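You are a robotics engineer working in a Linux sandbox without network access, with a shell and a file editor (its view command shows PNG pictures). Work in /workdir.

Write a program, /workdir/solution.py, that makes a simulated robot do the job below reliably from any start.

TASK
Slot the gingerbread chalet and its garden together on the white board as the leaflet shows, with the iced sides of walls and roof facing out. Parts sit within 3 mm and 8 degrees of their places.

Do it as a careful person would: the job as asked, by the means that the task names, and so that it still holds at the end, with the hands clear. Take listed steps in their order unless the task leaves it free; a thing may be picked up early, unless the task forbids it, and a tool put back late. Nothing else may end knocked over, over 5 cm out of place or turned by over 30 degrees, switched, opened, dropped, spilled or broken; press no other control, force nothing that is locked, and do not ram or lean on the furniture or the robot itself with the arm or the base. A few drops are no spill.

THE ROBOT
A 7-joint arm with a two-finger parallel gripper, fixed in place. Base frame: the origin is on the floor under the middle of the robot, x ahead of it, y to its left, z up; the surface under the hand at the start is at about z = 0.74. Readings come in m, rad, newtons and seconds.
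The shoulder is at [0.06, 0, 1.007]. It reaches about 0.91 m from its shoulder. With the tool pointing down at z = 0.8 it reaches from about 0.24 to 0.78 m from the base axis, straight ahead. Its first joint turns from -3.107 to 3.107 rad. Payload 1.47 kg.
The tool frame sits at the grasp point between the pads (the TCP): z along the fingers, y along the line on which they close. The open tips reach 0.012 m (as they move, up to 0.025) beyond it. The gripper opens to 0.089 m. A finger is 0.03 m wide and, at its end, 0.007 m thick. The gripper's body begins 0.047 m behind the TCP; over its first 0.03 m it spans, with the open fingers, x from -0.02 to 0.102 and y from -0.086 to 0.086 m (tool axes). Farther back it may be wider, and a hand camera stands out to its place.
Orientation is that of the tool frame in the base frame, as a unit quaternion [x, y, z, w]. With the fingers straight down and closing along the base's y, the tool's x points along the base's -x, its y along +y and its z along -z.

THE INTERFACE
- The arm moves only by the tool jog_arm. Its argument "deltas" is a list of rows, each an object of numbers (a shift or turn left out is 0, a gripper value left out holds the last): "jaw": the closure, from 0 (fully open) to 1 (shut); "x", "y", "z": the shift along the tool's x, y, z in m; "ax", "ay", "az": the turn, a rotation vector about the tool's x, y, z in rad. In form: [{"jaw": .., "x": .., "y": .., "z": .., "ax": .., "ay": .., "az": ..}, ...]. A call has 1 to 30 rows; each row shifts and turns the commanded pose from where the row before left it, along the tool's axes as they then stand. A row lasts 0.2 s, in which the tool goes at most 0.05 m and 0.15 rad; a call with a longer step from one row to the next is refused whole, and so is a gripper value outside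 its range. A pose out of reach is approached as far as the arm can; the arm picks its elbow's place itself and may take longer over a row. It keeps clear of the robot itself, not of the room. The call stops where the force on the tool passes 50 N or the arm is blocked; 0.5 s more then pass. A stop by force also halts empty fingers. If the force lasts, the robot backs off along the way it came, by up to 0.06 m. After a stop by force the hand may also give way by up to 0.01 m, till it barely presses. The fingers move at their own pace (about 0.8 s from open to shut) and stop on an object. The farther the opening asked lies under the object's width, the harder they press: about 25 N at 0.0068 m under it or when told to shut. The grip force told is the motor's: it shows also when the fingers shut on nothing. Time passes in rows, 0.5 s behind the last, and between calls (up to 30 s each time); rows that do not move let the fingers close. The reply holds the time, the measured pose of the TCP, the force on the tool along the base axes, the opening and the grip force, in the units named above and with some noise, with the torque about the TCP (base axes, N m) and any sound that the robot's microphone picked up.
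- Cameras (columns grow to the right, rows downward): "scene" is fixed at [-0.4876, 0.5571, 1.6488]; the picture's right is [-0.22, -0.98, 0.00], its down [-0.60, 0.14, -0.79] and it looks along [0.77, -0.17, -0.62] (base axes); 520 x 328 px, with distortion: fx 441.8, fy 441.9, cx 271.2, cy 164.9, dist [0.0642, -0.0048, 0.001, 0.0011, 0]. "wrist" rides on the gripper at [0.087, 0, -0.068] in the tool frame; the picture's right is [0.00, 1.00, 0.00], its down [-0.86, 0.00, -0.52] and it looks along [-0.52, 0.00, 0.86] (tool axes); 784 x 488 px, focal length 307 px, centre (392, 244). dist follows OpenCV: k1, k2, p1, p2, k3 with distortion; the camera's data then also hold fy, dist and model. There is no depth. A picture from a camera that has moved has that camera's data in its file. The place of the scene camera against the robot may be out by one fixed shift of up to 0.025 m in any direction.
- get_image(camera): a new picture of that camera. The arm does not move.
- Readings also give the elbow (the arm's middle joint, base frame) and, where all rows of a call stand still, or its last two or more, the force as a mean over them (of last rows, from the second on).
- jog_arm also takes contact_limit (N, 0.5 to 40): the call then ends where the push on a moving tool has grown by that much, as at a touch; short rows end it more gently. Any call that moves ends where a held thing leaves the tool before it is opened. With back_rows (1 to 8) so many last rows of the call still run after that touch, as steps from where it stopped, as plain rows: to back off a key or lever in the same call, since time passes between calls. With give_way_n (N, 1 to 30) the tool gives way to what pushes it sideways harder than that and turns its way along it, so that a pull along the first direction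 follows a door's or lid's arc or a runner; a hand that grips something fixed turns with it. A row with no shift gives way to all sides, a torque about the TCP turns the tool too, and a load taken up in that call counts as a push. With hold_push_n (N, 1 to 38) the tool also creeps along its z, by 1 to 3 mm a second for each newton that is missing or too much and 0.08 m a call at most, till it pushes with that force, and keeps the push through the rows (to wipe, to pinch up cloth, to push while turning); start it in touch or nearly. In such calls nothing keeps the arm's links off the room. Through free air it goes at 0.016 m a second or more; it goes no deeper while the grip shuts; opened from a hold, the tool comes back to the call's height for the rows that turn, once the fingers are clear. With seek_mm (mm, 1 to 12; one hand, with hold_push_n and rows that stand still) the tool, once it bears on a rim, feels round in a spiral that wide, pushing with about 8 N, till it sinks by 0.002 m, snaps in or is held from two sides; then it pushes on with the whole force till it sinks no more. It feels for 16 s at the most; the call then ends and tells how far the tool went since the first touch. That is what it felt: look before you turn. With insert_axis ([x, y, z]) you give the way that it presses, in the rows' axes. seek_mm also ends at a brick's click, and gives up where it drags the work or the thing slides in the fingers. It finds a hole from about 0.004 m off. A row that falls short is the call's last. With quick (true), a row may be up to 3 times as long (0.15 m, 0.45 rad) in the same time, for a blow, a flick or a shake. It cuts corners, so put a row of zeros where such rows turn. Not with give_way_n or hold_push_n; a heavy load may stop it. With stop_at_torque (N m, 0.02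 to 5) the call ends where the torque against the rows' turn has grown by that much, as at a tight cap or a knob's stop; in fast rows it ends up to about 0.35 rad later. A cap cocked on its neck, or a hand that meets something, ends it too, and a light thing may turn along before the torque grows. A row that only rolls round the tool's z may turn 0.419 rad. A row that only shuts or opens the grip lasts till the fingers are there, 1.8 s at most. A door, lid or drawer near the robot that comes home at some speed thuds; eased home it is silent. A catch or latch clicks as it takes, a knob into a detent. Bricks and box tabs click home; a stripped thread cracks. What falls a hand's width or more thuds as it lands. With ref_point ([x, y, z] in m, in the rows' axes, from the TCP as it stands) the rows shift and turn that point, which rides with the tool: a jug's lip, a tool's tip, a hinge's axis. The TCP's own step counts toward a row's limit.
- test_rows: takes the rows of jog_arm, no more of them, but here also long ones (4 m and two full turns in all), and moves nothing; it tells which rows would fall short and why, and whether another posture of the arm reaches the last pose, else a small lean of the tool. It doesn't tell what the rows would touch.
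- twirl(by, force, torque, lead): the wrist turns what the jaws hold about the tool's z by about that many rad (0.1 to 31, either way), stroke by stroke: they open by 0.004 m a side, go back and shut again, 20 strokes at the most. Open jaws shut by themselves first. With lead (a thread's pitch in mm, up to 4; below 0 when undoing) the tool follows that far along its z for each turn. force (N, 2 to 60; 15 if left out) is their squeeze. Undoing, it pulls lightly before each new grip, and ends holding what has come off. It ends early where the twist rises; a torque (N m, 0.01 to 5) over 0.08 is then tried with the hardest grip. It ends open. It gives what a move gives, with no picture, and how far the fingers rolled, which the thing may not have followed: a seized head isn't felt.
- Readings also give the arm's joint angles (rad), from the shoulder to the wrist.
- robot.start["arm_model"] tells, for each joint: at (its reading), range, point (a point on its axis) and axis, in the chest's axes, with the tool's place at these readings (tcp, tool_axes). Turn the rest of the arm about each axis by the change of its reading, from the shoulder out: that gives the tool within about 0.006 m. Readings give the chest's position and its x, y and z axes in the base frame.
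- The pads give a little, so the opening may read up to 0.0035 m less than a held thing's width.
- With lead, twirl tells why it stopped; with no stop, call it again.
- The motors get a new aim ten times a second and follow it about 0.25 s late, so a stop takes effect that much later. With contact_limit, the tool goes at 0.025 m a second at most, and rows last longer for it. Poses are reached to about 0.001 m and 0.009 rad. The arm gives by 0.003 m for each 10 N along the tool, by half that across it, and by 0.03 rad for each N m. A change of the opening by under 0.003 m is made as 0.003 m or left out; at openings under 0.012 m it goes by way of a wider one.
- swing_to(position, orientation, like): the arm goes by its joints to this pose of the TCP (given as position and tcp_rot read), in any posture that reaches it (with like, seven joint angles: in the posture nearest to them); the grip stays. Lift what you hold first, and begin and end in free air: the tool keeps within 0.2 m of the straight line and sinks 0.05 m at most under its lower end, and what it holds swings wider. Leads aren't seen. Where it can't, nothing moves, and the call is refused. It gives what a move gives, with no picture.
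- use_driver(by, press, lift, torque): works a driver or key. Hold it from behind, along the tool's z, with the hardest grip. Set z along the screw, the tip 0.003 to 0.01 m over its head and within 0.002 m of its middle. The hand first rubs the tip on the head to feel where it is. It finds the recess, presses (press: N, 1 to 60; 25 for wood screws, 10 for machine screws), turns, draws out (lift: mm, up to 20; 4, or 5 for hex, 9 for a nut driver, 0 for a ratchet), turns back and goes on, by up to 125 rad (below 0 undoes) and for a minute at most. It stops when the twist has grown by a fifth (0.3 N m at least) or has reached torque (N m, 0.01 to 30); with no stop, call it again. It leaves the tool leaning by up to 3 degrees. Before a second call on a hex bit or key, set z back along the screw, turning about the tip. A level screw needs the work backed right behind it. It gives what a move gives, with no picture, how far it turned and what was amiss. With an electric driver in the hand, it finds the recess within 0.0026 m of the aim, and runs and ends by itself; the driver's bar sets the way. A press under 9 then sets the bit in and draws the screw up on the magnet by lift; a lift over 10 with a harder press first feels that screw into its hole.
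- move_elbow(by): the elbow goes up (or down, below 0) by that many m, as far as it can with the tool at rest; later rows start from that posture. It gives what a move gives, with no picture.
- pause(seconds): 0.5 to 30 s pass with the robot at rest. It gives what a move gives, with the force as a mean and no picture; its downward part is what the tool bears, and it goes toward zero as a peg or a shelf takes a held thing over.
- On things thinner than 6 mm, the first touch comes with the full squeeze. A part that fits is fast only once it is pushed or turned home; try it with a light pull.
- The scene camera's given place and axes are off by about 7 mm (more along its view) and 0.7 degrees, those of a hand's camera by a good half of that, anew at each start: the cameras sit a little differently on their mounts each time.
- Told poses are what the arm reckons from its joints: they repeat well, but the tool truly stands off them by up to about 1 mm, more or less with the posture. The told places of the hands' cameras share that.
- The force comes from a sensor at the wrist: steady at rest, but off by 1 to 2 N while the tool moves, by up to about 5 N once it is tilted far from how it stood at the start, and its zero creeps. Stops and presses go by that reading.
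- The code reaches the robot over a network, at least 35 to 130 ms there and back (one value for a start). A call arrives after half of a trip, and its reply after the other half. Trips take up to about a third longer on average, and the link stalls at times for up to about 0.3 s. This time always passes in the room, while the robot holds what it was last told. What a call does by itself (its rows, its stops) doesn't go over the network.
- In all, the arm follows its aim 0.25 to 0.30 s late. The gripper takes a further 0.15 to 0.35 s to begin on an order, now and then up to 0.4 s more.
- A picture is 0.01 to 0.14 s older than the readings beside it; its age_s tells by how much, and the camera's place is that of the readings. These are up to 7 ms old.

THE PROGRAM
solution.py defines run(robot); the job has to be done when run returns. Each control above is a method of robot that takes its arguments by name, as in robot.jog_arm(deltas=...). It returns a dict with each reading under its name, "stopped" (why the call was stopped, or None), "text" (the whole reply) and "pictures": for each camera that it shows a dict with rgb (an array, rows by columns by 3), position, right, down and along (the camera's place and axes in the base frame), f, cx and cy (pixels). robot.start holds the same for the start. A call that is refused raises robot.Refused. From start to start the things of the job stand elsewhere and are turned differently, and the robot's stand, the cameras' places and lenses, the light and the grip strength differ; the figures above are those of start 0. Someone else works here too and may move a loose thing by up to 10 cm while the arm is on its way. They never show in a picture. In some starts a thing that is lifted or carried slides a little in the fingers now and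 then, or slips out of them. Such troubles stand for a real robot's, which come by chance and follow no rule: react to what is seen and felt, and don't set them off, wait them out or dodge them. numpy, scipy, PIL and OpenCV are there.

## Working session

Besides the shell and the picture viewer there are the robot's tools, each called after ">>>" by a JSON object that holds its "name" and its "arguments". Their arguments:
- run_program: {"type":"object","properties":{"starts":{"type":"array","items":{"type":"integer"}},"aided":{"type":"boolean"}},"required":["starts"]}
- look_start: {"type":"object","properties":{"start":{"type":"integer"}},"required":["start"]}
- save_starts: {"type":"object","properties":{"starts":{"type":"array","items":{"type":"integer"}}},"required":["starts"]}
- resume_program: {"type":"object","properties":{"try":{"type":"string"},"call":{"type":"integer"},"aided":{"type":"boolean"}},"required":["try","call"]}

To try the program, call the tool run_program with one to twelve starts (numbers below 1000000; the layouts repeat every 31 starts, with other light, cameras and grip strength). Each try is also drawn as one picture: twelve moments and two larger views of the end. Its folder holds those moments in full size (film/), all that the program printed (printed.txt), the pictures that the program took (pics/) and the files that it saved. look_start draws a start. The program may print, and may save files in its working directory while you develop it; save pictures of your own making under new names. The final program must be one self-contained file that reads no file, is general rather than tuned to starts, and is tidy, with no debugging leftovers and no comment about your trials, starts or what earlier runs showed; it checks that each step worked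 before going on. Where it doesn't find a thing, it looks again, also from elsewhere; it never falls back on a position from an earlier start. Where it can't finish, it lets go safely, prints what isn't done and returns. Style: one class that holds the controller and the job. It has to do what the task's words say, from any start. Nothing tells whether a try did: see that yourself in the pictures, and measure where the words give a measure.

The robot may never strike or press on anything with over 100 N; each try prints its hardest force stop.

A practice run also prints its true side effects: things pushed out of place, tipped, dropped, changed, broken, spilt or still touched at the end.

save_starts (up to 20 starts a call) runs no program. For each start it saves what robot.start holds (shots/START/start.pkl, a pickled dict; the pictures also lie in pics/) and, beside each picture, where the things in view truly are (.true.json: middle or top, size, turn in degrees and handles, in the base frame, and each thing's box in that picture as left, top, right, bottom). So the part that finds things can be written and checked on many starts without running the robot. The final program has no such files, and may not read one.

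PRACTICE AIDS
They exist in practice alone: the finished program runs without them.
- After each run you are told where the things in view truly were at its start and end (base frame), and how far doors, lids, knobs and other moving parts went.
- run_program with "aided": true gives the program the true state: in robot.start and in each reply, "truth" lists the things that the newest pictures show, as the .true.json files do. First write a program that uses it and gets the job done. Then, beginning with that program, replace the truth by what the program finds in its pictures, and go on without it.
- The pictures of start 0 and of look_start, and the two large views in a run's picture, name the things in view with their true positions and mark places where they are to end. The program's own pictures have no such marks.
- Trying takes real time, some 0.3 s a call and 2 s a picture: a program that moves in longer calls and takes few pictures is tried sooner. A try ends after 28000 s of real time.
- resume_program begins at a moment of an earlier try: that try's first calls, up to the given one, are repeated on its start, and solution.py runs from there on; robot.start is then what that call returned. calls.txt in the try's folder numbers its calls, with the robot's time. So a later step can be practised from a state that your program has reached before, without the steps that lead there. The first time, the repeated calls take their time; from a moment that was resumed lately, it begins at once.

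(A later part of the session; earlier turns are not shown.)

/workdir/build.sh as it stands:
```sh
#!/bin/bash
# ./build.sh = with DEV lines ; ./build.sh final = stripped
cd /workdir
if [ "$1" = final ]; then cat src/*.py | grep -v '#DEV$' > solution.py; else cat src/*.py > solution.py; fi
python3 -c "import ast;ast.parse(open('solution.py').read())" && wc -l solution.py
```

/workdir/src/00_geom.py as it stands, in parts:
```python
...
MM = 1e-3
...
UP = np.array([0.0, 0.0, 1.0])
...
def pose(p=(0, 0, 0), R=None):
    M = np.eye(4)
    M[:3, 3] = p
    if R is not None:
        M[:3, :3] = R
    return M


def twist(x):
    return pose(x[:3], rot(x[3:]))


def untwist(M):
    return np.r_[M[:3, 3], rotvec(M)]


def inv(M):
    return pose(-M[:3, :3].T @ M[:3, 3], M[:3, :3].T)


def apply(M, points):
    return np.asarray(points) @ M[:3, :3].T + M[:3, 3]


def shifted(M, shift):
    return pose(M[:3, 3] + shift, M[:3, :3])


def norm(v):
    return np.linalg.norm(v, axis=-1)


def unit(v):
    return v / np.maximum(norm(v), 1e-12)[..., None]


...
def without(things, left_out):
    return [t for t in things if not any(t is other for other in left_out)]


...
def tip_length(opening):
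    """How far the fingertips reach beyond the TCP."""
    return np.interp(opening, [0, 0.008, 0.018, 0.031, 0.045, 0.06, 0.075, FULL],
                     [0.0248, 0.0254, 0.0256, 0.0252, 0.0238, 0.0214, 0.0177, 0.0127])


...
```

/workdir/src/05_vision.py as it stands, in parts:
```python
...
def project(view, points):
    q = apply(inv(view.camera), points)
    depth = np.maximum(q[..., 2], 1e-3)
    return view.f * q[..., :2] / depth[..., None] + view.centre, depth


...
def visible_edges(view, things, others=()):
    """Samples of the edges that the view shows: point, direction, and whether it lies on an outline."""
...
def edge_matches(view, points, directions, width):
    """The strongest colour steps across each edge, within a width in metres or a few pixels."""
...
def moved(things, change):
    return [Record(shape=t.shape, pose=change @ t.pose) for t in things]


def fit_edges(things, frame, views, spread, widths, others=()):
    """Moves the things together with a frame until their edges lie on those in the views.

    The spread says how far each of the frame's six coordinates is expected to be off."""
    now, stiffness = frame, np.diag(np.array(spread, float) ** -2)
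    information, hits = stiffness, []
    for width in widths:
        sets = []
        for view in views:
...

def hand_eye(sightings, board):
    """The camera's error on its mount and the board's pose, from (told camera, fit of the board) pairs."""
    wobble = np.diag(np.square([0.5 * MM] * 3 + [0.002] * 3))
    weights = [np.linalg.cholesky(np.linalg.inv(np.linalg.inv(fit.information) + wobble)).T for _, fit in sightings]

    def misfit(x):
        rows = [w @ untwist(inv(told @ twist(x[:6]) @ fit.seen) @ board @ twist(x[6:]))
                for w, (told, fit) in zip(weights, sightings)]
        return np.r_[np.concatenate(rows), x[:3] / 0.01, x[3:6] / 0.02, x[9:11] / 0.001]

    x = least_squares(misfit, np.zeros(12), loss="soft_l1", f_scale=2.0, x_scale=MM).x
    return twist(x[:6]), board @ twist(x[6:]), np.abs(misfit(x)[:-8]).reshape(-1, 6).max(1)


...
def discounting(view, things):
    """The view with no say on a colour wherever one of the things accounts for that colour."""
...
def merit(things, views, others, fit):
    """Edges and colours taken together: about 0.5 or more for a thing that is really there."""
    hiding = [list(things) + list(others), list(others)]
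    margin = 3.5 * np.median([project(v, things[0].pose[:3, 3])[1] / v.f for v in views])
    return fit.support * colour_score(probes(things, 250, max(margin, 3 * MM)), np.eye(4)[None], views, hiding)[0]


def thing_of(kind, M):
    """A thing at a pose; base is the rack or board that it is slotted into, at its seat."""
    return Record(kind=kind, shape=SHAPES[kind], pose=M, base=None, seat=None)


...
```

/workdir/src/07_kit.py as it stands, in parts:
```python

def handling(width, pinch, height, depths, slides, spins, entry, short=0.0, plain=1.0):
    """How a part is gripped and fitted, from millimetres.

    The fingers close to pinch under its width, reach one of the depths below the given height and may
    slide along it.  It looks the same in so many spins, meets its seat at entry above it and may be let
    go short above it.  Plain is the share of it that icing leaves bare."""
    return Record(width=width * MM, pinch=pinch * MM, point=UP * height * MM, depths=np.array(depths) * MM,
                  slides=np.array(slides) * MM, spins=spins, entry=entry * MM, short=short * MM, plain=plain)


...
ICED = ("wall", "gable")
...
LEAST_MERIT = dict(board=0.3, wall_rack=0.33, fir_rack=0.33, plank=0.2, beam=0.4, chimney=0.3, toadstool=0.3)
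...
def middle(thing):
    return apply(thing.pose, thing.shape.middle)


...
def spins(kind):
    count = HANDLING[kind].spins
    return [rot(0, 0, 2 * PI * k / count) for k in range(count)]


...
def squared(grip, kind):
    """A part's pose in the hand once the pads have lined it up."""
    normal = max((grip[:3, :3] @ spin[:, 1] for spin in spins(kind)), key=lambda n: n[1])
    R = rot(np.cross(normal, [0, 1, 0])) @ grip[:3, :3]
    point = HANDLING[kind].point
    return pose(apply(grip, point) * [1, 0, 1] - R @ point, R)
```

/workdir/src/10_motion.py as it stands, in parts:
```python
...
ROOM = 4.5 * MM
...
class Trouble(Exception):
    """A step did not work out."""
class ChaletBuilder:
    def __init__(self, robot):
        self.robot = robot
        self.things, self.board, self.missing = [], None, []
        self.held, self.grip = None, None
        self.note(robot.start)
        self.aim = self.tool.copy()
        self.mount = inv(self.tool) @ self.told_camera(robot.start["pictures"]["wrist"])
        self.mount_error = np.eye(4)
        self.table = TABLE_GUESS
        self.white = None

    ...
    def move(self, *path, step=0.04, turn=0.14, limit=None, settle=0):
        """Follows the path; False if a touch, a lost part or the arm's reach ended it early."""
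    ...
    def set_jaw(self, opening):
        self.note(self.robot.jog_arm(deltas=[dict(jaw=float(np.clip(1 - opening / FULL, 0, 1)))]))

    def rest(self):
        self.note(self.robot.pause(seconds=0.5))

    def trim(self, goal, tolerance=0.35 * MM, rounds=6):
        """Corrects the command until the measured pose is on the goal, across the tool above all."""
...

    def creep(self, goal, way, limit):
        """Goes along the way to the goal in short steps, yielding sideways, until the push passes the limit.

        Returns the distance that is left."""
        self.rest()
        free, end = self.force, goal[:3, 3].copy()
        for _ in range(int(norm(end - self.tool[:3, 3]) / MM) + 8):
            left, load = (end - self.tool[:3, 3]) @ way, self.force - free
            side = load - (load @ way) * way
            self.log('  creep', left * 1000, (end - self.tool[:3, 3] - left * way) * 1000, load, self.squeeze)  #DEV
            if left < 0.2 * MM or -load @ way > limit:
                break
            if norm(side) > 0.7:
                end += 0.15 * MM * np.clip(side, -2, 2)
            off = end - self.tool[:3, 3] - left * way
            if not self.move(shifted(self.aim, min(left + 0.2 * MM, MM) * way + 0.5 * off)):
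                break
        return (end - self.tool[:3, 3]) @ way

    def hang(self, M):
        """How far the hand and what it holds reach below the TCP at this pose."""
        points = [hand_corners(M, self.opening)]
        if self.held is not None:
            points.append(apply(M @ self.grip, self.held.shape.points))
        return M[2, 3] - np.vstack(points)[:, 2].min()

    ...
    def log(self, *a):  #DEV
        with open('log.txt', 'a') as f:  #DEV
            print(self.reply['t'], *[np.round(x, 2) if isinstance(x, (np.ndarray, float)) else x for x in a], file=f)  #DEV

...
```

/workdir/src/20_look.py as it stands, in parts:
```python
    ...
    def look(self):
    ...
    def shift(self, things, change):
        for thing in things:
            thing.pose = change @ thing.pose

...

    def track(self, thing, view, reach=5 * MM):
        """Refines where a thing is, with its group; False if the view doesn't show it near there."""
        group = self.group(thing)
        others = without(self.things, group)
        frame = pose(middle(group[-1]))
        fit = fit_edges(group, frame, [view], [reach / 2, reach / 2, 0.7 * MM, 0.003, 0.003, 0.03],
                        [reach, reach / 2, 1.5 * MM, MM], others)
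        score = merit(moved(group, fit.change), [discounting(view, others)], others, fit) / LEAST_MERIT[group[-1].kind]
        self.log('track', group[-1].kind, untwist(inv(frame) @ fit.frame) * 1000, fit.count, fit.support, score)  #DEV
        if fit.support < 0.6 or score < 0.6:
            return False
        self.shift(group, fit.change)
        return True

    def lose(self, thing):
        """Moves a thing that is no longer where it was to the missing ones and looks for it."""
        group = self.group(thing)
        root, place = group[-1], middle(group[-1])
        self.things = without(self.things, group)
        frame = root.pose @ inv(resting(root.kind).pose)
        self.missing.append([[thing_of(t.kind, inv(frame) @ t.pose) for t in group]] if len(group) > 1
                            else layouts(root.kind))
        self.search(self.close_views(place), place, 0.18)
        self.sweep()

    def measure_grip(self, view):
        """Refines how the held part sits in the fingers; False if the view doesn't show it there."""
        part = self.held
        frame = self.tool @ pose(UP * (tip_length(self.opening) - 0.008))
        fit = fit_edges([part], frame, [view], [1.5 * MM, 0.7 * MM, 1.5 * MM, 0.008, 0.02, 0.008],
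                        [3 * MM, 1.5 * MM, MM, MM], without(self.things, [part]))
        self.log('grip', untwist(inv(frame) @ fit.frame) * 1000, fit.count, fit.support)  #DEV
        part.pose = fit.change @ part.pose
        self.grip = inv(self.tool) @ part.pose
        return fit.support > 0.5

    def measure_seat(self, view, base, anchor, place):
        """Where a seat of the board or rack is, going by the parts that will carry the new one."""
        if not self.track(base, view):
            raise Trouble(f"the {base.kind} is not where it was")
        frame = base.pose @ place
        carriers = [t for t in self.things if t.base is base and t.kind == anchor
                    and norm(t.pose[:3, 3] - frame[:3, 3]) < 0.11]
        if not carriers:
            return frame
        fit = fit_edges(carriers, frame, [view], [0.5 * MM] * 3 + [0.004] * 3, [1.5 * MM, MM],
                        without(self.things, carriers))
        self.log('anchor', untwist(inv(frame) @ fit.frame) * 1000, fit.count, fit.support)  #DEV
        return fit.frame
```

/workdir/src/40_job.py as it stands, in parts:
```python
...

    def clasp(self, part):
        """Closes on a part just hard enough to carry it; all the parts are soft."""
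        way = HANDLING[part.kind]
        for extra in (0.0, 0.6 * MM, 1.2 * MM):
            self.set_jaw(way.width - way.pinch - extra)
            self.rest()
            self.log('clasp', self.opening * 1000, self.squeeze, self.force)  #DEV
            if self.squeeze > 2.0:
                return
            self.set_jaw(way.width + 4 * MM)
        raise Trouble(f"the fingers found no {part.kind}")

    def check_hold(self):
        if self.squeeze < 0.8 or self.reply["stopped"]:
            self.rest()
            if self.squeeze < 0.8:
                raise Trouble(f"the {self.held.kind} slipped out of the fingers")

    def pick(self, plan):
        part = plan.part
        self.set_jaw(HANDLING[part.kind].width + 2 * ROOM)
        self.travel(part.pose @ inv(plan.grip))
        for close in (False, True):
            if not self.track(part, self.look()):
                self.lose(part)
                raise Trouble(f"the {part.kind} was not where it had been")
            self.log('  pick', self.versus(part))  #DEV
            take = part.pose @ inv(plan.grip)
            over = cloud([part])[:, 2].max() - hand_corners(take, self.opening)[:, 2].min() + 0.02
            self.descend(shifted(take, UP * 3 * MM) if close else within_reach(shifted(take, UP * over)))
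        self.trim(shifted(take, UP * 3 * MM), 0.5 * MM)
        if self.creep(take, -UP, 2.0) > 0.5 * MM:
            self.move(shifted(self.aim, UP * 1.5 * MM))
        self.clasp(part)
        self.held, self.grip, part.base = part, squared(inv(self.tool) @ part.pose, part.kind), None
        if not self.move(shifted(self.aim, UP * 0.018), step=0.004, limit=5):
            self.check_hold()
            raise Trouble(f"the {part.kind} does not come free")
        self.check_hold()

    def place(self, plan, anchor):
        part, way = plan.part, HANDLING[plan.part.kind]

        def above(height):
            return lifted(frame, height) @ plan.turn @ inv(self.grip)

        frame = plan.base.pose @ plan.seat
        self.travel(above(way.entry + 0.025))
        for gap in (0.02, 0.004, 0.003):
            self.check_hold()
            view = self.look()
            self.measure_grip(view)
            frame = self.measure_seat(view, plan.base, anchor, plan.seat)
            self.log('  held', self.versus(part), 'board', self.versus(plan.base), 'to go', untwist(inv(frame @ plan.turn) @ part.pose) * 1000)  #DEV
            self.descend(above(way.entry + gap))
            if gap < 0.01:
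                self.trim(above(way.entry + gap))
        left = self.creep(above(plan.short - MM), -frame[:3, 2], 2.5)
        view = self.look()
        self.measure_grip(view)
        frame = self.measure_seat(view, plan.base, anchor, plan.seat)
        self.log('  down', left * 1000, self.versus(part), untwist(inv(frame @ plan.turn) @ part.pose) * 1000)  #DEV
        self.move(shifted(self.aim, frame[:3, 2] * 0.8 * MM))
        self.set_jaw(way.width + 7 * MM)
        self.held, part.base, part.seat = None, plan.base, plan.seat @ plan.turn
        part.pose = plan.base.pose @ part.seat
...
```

```bash
cd /workdir && cat runs/020_start*/log.txt | cut -c1-150
```

```text
46.9 plank 2 3.9 2.8 4.1 2.8 3.7 3.1 4.7 3.0 4.4 2.6
70.4 plank 2.6 4.1 4.0 4.5 4.0 4.7 5.0 4.5 4.8 4.0 4.5
108.6 chimney 1.8 2.8 2.5 2.7 2.1 2.1 2.7 2.2 2.5 2.3 1.9
133.4 chimney 2.4 4.0 2.5 2.8 8.0 4.1 2.9 3.6 2.3 4.0 2.9
171.5 toadstool 2 0.1 0.1 0.0 0.0 0.1 0.0 0.0 0.0 0.2 0.1
195.6 toadstool 2.6 0.1 0.1 0.1 0.0 0.1 0.0 0.0 0.0 0.0 0.2
198.8 drag sugar ridge beam [0.85 0.19 0.75] 25.0 0.64
210.7   creep 10.15 [-0.48 -0.1   0.  ] [0. 0. 0.] 18.8
211.5   creep 8.35 [ 0.02 -0.2   0.  ] [ 0.27  0.25 -0.11] 19.1
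212.3   creep 7.35 [-0.08 -0.2   0.  ] [0.17 0.15 0.19] 19.5
213.1   creep 6.65 [ 0.12 -0.2   0.  ] [ 0.37 -0.05  0.19] 19.2
213.9   creep 5.35 [ 0.02 -0.1   0.  ] [-0.03  0.05  0.39] 19.2
214.7   creep 4.35 [ 0.02 -0.1   0.  ] [ 0.17 -0.05 -0.01] 19.7
215.5   creep 3.15 [-0.08 -0.1   0.  ] [ 0.17 -0.15  0.29] 19.1
216.3   creep 2.25 [-0.18 -0.2   0.  ] [ 0.27 -0.25 -0.11] 19.5
217.1   creep 2.05 [-0.28 -0.2   0.  ] [ 0.07 -0.05  0.79] 18.8
217.9   creep 2.05 [-0.28 -0.2   0.  ] [ 0.57 -0.15  1.59] 19.5
218.7   creep 1.95 [-0.38 -0.2   0.  ] [-1.13 -0.35  3.09] 19.8
219.9 [831.3 184.  776.6] [0.4 0.5 2.7] [([0.834, 0.184, 0.746], -152.0)]
221.2 [816.7 179.3 776.9] [-0.2  0.4  3.5] [([0.822, 0.18, 0.746], -153.0)]
222.4 [803.  174.5 776.6] [0.6 0.8 2.9] [([0.809, 0.175, 0.746], -150.0)]
223.7 [788.  169.7 776.8] [0.6 0.7 2.4] [([0.796, 0.171, 0.746], -151.0)]
225.0 [774.8 164.8 776.6] [0.5 0.2 2.8] [([0.784, 0.167, 0.746], -150.0)]
226.3 [760.  159.6 776.7] [ 0.1 -0.2  3.3] [([0.769, 0.161, 0.746], -150.0)]
44.5 plank 2 3.7 6.1 4.3 5.6 3.8 6.2 3.7 5.8 3.8 5.6
69.2 plank 2.6 5.8 5.1 4.9 5.7 5.8 5.6 5.1 5.4 5.4 5.7
103.9 chimney 1.8 3.4 2.6 2.4 2.8 2.7 2.6 2.5 3.1 2.1 2.5
133.4 chimney 2.4 4.4 5.2 3.6 6.0 3.9 3.6 3.8 5.8 3.9 6.5
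175.4 toadstool 2 2.8 2.9 3.0 2.7 2.6 2.2 2.8 2.8 2.8 2.9
201.9 toadstool 2.6 23.8 3.3 2.6 2.9 2.7 2.7 2.2 2.7 3.1 2.5
205.2 drag gingerbread roof plank [0.8  0.25 0.75] 25.0 0.62
214.1   creep 9.15 [0.43 0.32 0.  ] [0. 0. 0.] 20.8
215.0   creep 7.95 [0.33 0.32 0.  ] [-0.02  0.01  0.05] 21.4
215.8   creep 7.05 [0.43 0.22 0.  ] [-0.02  0.01  0.05] 20.3
216.7   creep 6.15 [-0.17  0.32  0.  ] [-0.02 -0.09  0.15] 20.7
217.6   creep 5.15 [ 0.13 -0.28  0.  ] [0.08 0.01 0.25] 20.3
218.4   creep 3.85 [ 0.03 -0.28  0.  ] [ 0.28  0.11 -0.05] 20.3
219.3   creep 3.05 [ 0.03 -0.18  0.  ] [-0.02  0.11  0.05] 20.4
220.1   creep 2.15 [ 0.03 -0.18  0.  ] [0.08 0.11 0.05] 20.3
221.8   creep 1.95 [-0.07 -0.18  0.  ] [-1.12 -0.29  3.05] 20.4
223.1 [785.6 238.3 771.7] [1.1 1.4 2.7] [([0.789, 0.243, 0.744], 53.0)]
224.4 [776.5 226.5 771.5] [1.2 1.4 3.1] [([0.782, 0.233, 0.744], 53.0)]
225.8 [768.1 215.3 771.6] [1.2 1.6 2.9] [([0.775, 0.223, 0.744], 53.0)]
227.2 [759.2 201.6 771.5] [1.5 1.6 3.2] [([0.768, 0.213, 0.744], 53.0)]
228.5 [750.1 190.  771.6] [1.1 1.6 3.8] [([0.761, 0.204, 0.744], 53.0)]
230.7 [741.9 177.5 771.9] [ 0.2  0.  -0.5] [([0.759, 0.2, 0.744], 53.0)]
```

```bash
cd /workdir
python3 - <<'EOF'
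s=open('src/05_vision.py').read()
a=s.index("def fit_edges");c=s.index("def hand_eye")
s=s[:a]+'''def fit_edges(things, frame, views, spread, widths, others=(), slack=1e-6):
    """Moves the things together with a frame until their edges lie on those in the views.

    The spread says how far each of the frame's six coordinates is expected to be off, the slack how much
    thicker or thinner along the frame's y the things may look."""
    now, swell, stiffness = frame, 0.0, np.diag(np.r_[spread, slack] ** -2.0)
    information, hits = stiffness, []
    for width in widths:
        sets = []
        for view in views:
            points, directions, outline = visible_edges(view, moved(things, now @ inv(frame)), others)
            if len(points) >= 8:
                local = apply(inv(now), points)
                side = np.outer(np.sign(local[:, 1]), [0, 1, 0])
                match = edge_matches(view, apply(now, local + swell * side), directions, width)
                sets.append((view, local, side, np.c_[outline, np.abs(directions @ now[:3, 1]) > 0.7], match))
        for narrowing in (0.6, 0.5, 0.4, 0.3, 0.25, 0.25):
            information, pull, hits = stiffness.copy(), -stiffness @ np.r_[untwist(inv(frame) @ now), swell], []
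            for view, local, side, sorts, match in sets:
                uv, depth = project(view, apply(now, local + swell * side))
                miss = match.found - (uv * match.across).sum(1)[:, None]
                sigma = max(narrowing * match.reach, 0.55)
                weight = match.weight * np.exp(-0.5 * (miss / sigma) ** 2)
                hits.append(np.c_[weight.max(1) > 0.1, sorts])
                weight /= (weight.sum(1, keepdims=True) + 0.25) * sigma ** 2 * 4
                slope = np.c_[view.f * match.across, -((uv - view.centre) * match.across).sum(1)] / depth[:, None]
                slope = slope @ view.camera[:3, :3].T @ now[:3, :3]
                slope = np.c_[slope, np.cross(local, slope), (slope * side).sum(1)]
                information += slope.T @ (slope * weight.sum(1)[:, None])
                pull += slope.T @ (weight * miss).sum(1)
            step = np.linalg.solve(information, pull)
            now, swell = now @ twist(step[:6]), swell + step[6]
    hit, outline, crosswise = np.vstack(hits + [np.zeros((0, 3), bool)]).T
    return Record(frame=now, change=now @ inv(frame), information=information[:6, :6], count=int(outline.sum()),
                  support=hit[outline].sum() / (outline.sum() + 3),
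                  crosswise=hit[crosswise].sum() / (crosswise.sum() + 1), swell=swell)


'''+s[c:]
open('src/05_vision.py','w').write(s)

s=open('src/07_kit.py').read()
a=s.index("def handling");c=s.index("SMALL =")
s=s[:a]+'''def handling(width, pinch, height, depths, spins, entry, guided, slides=(0,), short=0.0):
    """How a part is gripped and fitted, from millimetres.

    The fingers close to pinch under its width, reach one of the depths below the given height and may
    slide along it.  It looks the same in so many spins.  It meets its seat at entry above it, stands
    by itself from guided above it on, and may be let go short above it if the fingers have no room."""
    return Record(width=width * MM, pinch=pinch * MM, point=UP * height * MM, depths=np.array(depths) * MM, spins=spins,
                  entry=entry * MM, guided=guided * MM, slides=np.array(slides) * MM, short=short * MM)


HANDLING = dict(wall=handling(8, 0.8, 52, (22, 13), 2, 9, 5.5),
                gable=handling(8, 0.8, 92, (33, 27), 2, 52, 20),
                plank=handling(30.7, 2.0, 8, (6.5, 5), 2, 9, 7.3, (0, -8, 8, -16, 16), 7),
                beam=handling(18, 1.9, 13, (6,), 2, 9, 6, (0, -8, 8, -16, 16), 3),
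                chimney=handling(21, 1.6, 27, (14, 9), 4, 9, 5, (0, -8, 8)),
                red_fir=handling(6, 1.3, 64, (35, 28), 2, 9, 5),
                white_fir=handling(6, 1.3, 64, (13,), 2, 64, 25, short=16),
                toadstool=handling(26, 1.8, 21.5, (11,), 24, 9, 5, (0, -8, 8)))
'''+s[c:]
open('src/07_kit.py','w').write(s)

s=open('src/10_motion.py').read()
a=s.index("    def creep");c=s.index("    def hang")
s=s[:a]+'''    def creep(self, goal, way, limit, yielding=True):
        """Goes along the way to the goal in short steps until the push passes the limit; returns what is left.

        At a slanting touch it steps aside instead of going on."""
        self.rest()
        free, end, asides = self.force, goal[:3, 3].copy(), 0
        for _ in range(2 * int(norm(end - self.tool[:3, 3]) / MM) + 12):
            left, load = (end - self.tool[:3, 3]) @ way, self.force - free
            push, off = -load @ way, end - self.tool[:3, 3] - left * way
            side = load + push * way
            self.log('  creep', left * 1000, off * 1000, load, self.squeeze)  #DEV
            if left < 0.3 * MM:
                break
            if yielding and asides < 3 and norm(side) > max(0.45, 0.25 * push):
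                step, asides = 0.45 * MM * unit(side), asides + 1
                end += step - off
            elif push > limit:
                break
            elif asides < 2 and norm(off) > 0.45 * MM and norm(load) < 0.5:
                step, asides = 0.7 * off, asides + 1
            else:
                step, asides = 0.9 * MM * way, 0
            if not self.move(shifted(self.aim, step)):
                break
        return (end - self.tool[:3, 3]) @ way

'''+s[c:]
open('src/10_motion.py','w').write(s)

s=open('src/20_look.py').read()
a=s.index("    def track");c=s.index("    def lose")
s=s[:a]+'''    def track(self, thing, view):
        """Refines where a thing is, with its group; False if the view doesn't show it near there."""
        group = self.group(thing)
        others = without(self.things, group)
        frame, fits = pose(middle(group[-1])), []
        for reach in (5 * MM, 14 * MM):
            fits.append(fit_edges(group, frame, [view], [reach / 2, reach / 2, 0.7 * MM, 0.003, 0.003, 6 * reach],
                                  [reach, reach / 2, 2 * MM, MM], others))
            if fits[-1].support > 0.75:
                break
        fit = max(fits, key=lambda f: f.support)
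        score = merit(moved(group, fit.change), [discounting(view, others)], others, fit) / LEAST_MERIT[group[-1].kind]
        self.log('track', group[-1].kind, untwist(inv(frame) @ fit.frame) * 1000, fit.count, fit.support, score)  #DEV
        if fit.support < 0.5 or score < 0.6:
            return False
        self.shift(group, fit.change)
        return True

'''+s[c:]
a=s.index("    def measure_grip");c=s.index("    def measure_seat")
s=s[:a]+'''    def measure_grip(self, view):
        """Refines how the held part sits in the fingers, in which it may have slid or turned."""
        part, others = self.held, without(self.things, [self.held])
        frame = self.tool @ pose(UP * (tip_length(self.opening) - 0.008))

        def fit(start, spread, widths):
            model = thing_of(part.kind, frame @ start @ inv(frame) @ self.tool @ self.taken)
            found = fit_edges([model], frame @ start, [view], spread, widths, others, 0.4 * MM)
            return Record(pose=found.change @ model.pose, score=found.support + found.crosswise, f=found)

        best = fit(np.eye(4), [0.8 * MM, 0.7 * MM, 0.6 * MM, 0.008, 0.006, 0.008], [2 * MM, MM, MM])
        self.log('grip', untwist(inv(frame) @ best.f.frame) * 1000, best.f.count, best.f.support, best.f.crosswise, best.f.swell * 1000)  #DEV
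        if best.score < 1.55:
            slid = max((fit(twist([x, 0, z, 0, pitch, 0]), [3 * MM, 0.7 * MM, 3 * MM, 0.008, 0.05, 0.008],
                            [4 * MM, 2 * MM, MM, MM])
                        for x, z, pitch in itertools.product((0, -0.005, 0.005), (0, -0.005, 0.006), (0, -0.1, 0.1))),
                       key=lambda f: f.score)
            self.log('  slid?', untwist(inv(frame) @ slid.f.frame) * 1000, slid.f.support, slid.f.crosswise, slid.f.swell * 1000)  #DEV
            if slid.score > best.score + 0.2:
                best, self.taken = slid, inv(self.tool) @ slid.pose
        part.pose, self.grip = best.pose, inv(self.tool) @ best.pose

'''+s[c:]
open('src/20_look.py','w').write(s)

s=open('src/40_job.py').read()
a=s.index("    def clasp");c=s.index("    def check_hold")
s=s[:a]+'''    def clasp(self, part):
        """Closes on a part just hard enough to carry it, since all the parts are soft.

        The fingers land a little differently each time, so they try again rather than ask for more."""
        way = HANDLING[part.kind]
        for attempt in range(14):
            self.set_jaw(way.width - way.pinch - 0.3 * MM * max(0, attempt - (9 if part.kind in ICED else 1)))
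            self.log('clasp', self.opening * 1000, self.squeeze, self.force)  #DEV
            if self.squeeze > (2.6 if part.kind in ICED and attempt < 7 else 1.9):
                return
            if self.opening < way.width - 2.5 * MM:
                break
            self.set_jaw(way.width + 2 * ROOM)
        raise Trouble(f"the fingers found no {part.kind}")

'''+s[c:]
s=s.replace("self.creep(take, -UP, 2.0)","self.creep(take, -UP, 1.5, False)")
s=s.replace('''        self.held, self.grip, part.base = part, squared(inv(self.tool) @ part.pose, part.kind), None
''','''        self.grip = self.taken = squared(inv(self.tool) @ part.pose, part.kind)
        self.held, part.base = part, None
''')
s=s.replace("-frame[:3, 2], 2.5)","-frame[:3, 2], 1.6)")
s=s.replace("for gap in (0.02, 0.004, 0.003):","for gap in (0.018, 0.005):")
s=s.replace('''            if gap < 0.01:
                self.trim(above(way.entry + gap))
''','''        self.trim(above(way.entry + gap))
''')
open('src/40_job.py','w').write(s)
s=open('src/10_motion.py').read()
s=s.replace("self.held, self.grip = None, None","self.held = self.grip = self.taken = None")
open('src/10_motion.py','w').write(s)
EOF
./build.sh
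```

```text
1309 solution.py
```

>>> {"name": "run_program", "arguments": {"starts": [1], "aided": true}}

```text
start 1: the program crashed; ended at 532 s after 468 calls; force stops 0; side effects: ginger plank is still touched; picture: runs/021_start1/film.png
truly, at the start (base frame, m): gingerbread board middle [0.45, -0.08, 0.748], turned -89.0 degrees; gingerbread side wall middle [0.325, 0.159, 0.783], turned -86.0 degrees; gingerbread gable middle [0.415, 0.165, 0.798], turned -86.0 degrees; gingerbread side wall middle [0.37, 0.162, 0.783], turned -86.0 degrees; gingerbread gable middle [0.46, 0.168, 0.798], turned -86.0 degrees; gingerbread roof plank middle [0.292, -0.408, 0.744], turned 167.0 degrees; gingerbread roof plank middle [0.363, -0.336, 0.744], turned -7.0 degrees; gingerbread roof plank middle [0.29, -0.249, 0.744], turned 11.0 degrees; gingerbread roof plank middle [0.437, -0.331, 0.744], turned -166.0 degrees; sugar ridge beam middle [0.567, -0.311, 0.746], turned -2.0 degrees; red-dotted fir half middle [0.613, 0.134, 0.789], turned -89.0 degrees; white-dotted fir half middle [0.614, 0.064, 0.784], turned -89.0 degrees; red-dotted fir half middle [0.615, -0.006, 0.789], turned -89.0 degrees; white-dotted fir half middle [0.616, -0.076, 0.784], turned -89.0 degrees; gingerbread chimney middle [0.545, 0.115, 0.759], turned 111.0 degrees; marzipan toadstool middle [0.297, -0.169, 0.759], turned -85.0 degrees
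truly, at the end (base frame, m): gingerbread board middle [0.45, -0.08, 0.748], turned -89.0 degrees; gingerbread side wall middle [0.476, -0.125, 0.777], turned 1.0 degrees; gingerbread gable middle [0.433, -0.081, 0.802], turned -89.0 degrees; gingerbread side wall middle [0.474, -0.033, 0.777], turned -179.0 degrees; gingerbread gable middle [0.516, -0.078, 0.802], turned 91.0 degrees; gingerbread roof plank middle [0.292, -0.408, 0.744], turned 167.0 degrees; gingerbread roof plank middle [0.474, -0.012, 0.842], turned 92.0 degrees; gingerbread roof plank middle [0.29, -0.249, 0.744], turned 11.0 degrees; gingerbread roof plank middle [0.437, -0.331, 0.744], turned -166.0 degrees; sugar ridge beam middle [0.567, -0.311, 0.746], turned -2.0 degrees; red-dotted fir half middle [0.613, 0.134, 0.789], turned -89.0 degrees; white-dotted fir half middle [0.614, 0.064, 0.784], turned -89.0 degrees; red-dotted fir half middle [0.615, -0.006, 0.789], turned -89.0 degrees; white-dotted fir half middle [0.616, -0.076, 0.784], turned -89.0 degrees; gingerbread chimney middle [0.545, 0.115, 0.759], turned 111.0 degrees; marzipan toadstool middle [0.297, -0.169, 0.759], turned -85.0 degrees
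Traceback (most recent call last):
  File "solution.py", line 1309, in run
    ChaletBuilder(robot).build()
    ~~~~~~~~~~~~~~~~~~~~~~~~~~^^
  File "solution.py", line 1304, in build
    self.place(plan, anchor)
    ~~~~~~~~~~^^^^^^^^^^^^^^
  File "solution.py", line 1270, in place
    frame = self.measure_seat(view, plan.base, anchor, plan.seat)
  File "solution.py", line 1149, in measure_seat
    raise Trouble(f"the {base.kind} is not where it was")
<run_path>.Trouble: the board is not where it was
```

```bash
cd /workdir; awk '/PLAN/{p=1} p' runs/021_start1/log.txt | grep -v -e ' view ' -e creep -e 'track' -e clasp | sed 's/np.float64//g; s/board err.*to go/to go/; s/  */ /g' | cut -c1-150 | head -150
```

```text
90.8 PLAN wall 0.01 0.0 [ 0. -0. 0.06 3.14 -0. -0. ] [(0.0), (0.3)]
97.9 pick err [ 0.4 0.9 -0.5] tilt 0 yaw -86.0
100.4 pick err [ 0.3 0.8 -0.2] tilt 0 yaw -86.0
126.4 grip [-0.67 0.22 -0.2 -3.14 1.02 3.87] 110 0.88 0.73 -0.23
126.4 held err [-0.7 -0.5 -0.1] tilt 1 yaw 1.0 to go [ 0.66 -0.51 123.65 -6.14 2.9 -3.5 ]
131.2 grip [-0.66 0.24 -0.24 -1.18 -1.24 4.27] 104 0.96 0.7 -0.16
131.2 held err [ 0. -0.2 -0.5] tilt 0 yaw 1.0 to go [ 0.68 0.09 27.29 4.47 5.43 -3.69]
147.8 grip [-1.21 0.31 -0.34 -0.04 10.06 2.03] 104 0.97 0.72 -0.16
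147.8 down 7.33 err [-0.5 -0.4 -0.3] tilt 1 yaw 1.0 [ -0.44 -0.32 6.59 -5.21 -10.76 7.38]
151.8 PLACED wall err [ 0.3 -0.6 0.2] tilt 0 yaw 2.0 [-0.28 -0.01 -1.11 0.22 -7.97 7.19] 0.97
151.8 PLAN wall 0.3 0.0 [0. 0. 0.06 0. 3.14 0. ] [(0.3)]
157.0 pick err [ 0.2 -0.3 0.2] tilt 0 yaw -86.0
159.6 pick err [ 0.3 -0.3 0.5] tilt 0 yaw -86.0
186.2 grip [-0.48 0.29 0.26 -1.77 -0.57 2.35] 120 0.95 0.67 -0.27
186.2 held err [-0.5 -0.4 -0.5] tilt 0 yaw -179.0 to go [ -0.66 1.75 122.57 1.48 -1.44 -0.78]
191.0 grip [-0.44 0.3 0.08 -2.13 -0.99 2.27] 120 0.98 0.8 -0.26
191.0 held err [-0.5 -0.1 0.1] tilt 0 yaw -179.0 to go [-1.8 1.14 27.25 1.69 -2.29 0.21]
230.7 grip [-0.54 0.41 -0.09 2.13 0.48 1.96] 109 0.97 0.65 -0.17
230.7 down 0.54 err [0.1 0.1 0.4] tilt 0 yaw -179.0 [ 0.35 -0.11 -0.33 -1.82 1.53 0.32]
234.6 PLACED wall err [ 0.7 -0.1 0.9] tilt 0 yaw -179.0 [ 0.38 -0.06 -0.67 -0.17 14.04 -3.06] 0.97
234.6 PLAN gable 0.0 0.0 [-0. -0. 0.08 -3.14 0. -0. ] [(0.0), (0.0)]
239.9 pick err [-0.1 0.2 -0.4] tilt 0 yaw -86.0
241.2 pick err [-0.1 0.5 -0.1] tilt 0 yaw -86.0
272.4 grip [ 0.37 0.44 -0.14 2.05 -2.9 0.42] 70 0.96 0.88 -0.19
272.4 anchor [-0.31 0.02 -1.01 -4.15 5.13 4.32] 248 0.97
272.4 held err [-1. 0.1 -0. ] tilt 0 yaw -89.0 to go [ 0.64 0.46 114.93 -2.76 -5.87 -7.9 ]
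275.3 grip [ 0.47 0.38 -0.23 1.74 -0.86 1.07] 70 0.85 0.7 -0.22
275.3 slid? [ 0.93 0.4 -0.63 1.54 13.15 1.74] 0.91 0.82 -0.29
275.3 anchor [-0.21 0.07 -0.7 -2.75 4.32 5.2 ] 241 0.87
275.3 held err [-0.2 0. 0.4] tilt 0 yaw -89.0 to go [ 0.77 1.42 69.18 -6.54 0.96 -0.77]
376.9 grip [ 0.35 0.26 -0.26 -6.19 -0.83 5.93] 72 0.93 0.82 -0.08
376.9 anchor [-0.18 0.44 -0.87 0.76 5.35 6.47] 221 0.88
376.9 down 1.8 err [0.1 0.3 0.3] tilt 0 yaw -89.0 [ 0.83 0.08 0.79 -6.56 -1.58 -6.56]
381.2 anchor [-0.53 0.5 -1.19 1.85 5.21 4.01] 236 0.92
381.2 PLACED gable err [-0.2 0.9 0. ] tilt 0 yaw -89.0 [ 1.52 -0.5 1.24 -1.8 -9.19 -3.24] 0.93
381.2 PLAN gable 0.0 0.0 [-0. 0. 0.08 -3.14 0. -0. ] [(0.0)]
385.4 pick err [-0.2 -0.5 0.3] tilt 0 yaw -86.0
386.8 pick err [-0.3 -0.3 0.2] tilt 0 yaw -86.0
416.7 grip [-0.07 0.53 0.15 2.1 -1.6 -0.71] 74 0.87 0.79 -0.23
416.7 anchor [ 0.08 0.21 -0.57 -0.11 1.87 2.12] 139 0.94
416.7 held err [ 1. 0.4 -0.1] tilt 1 yaw 91.0 to go [ 0.27 -0.25 117.17 2.28 2.02 -2.05]
419.6 grip [ 0.07 0.32 0.23 2.25 -0.22 3.18] 74 0.91 0.85 -0.2
419.6 anchor [ 0.04 0.31 -0.29 -1.21 3.41 1.33] 116 0.92
419.6 held err [ 0.1 0.1 -0. ] tilt 1 yaw 91.0 to go [-1.00e-02 -6.10e-01 6.89e+01 2.87e+00 -1.36e+00 -5.01e+00]
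490.9 grip [-0.08 0.25 0.21 -6.04 -4.78 6.4 ] 74 0.91 0.79 -0.08
490.9 anchor [ 0.28 0.48 -0.04 0.37 1.68 -1.07] 107 0.89
490.9 down 2.13 err [ 0.6 -0.2 0.4] tilt 0 yaw 91.0 [ 0.81 0.18 1.06 -5.37 0.81 0.17]
494.9 anchor [ 0.06 -0.12 0.09 0.63 4.39 -1.38] 162 0.86
494.9 PLACED gable err [ 1. -2. -1.8] tilt 0 yaw 91.0 [ 0.93 -0.18 1.36 -6.97 -5.26 -0.61] 0.92
494.9 PLAN plank 0.0 0.0 [0. 0. 0.03 0. 3.14 0. ] [(0.0), (0.0), (0.0), (0.2)]
502.6 pick err [ 0.7 0.4 -0.4] tilt 0 yaw -7.0
507.7 pick err [ 0.7 0.4 -0.3] tilt 0 yaw -7.0
529.6 grip [-0.91 0.29 0.08 1.45 -1.41 0.79] 142 0.81 0.8 -0.14
529.6 anchor [-0.76 -0.62 -1.55 0.21 -3.7 4.15] 168 0.94
529.6 held err [-0.2 -0.4 0.7] tilt 28 yaw 91.0 to go [ -1.63 17.98 65.7 0.15 -18.8 -1.15]
532.4 grip [-0.93 0.36 0.17 1.64 -3.82 2.18] 142 0.93 0.95 -0.19
```

```bash
cd /workdir && wc -l src/*.py && cat build.sh
```

```text
  278 src/00_geom.py
  299 src/05_vision.py
  120 src/07_kit.py
  220 src/10_motion.py
  241 src/20_look.py
   52 src/30_plan.py
   99 src/40_job.py
 1309 total
#!/bin/bash
# ./build.sh = with DEV lines ; ./build.sh final = stripped
cd /workdir
if [ "$1" = final ]; then cat src/*.py | grep -v '#DEV$' > solution.py; else cat src/*.py > solution.py; fi
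python3 -c "import ast;ast.parse(open('solution.py').read())" && wc -l solution.py
```

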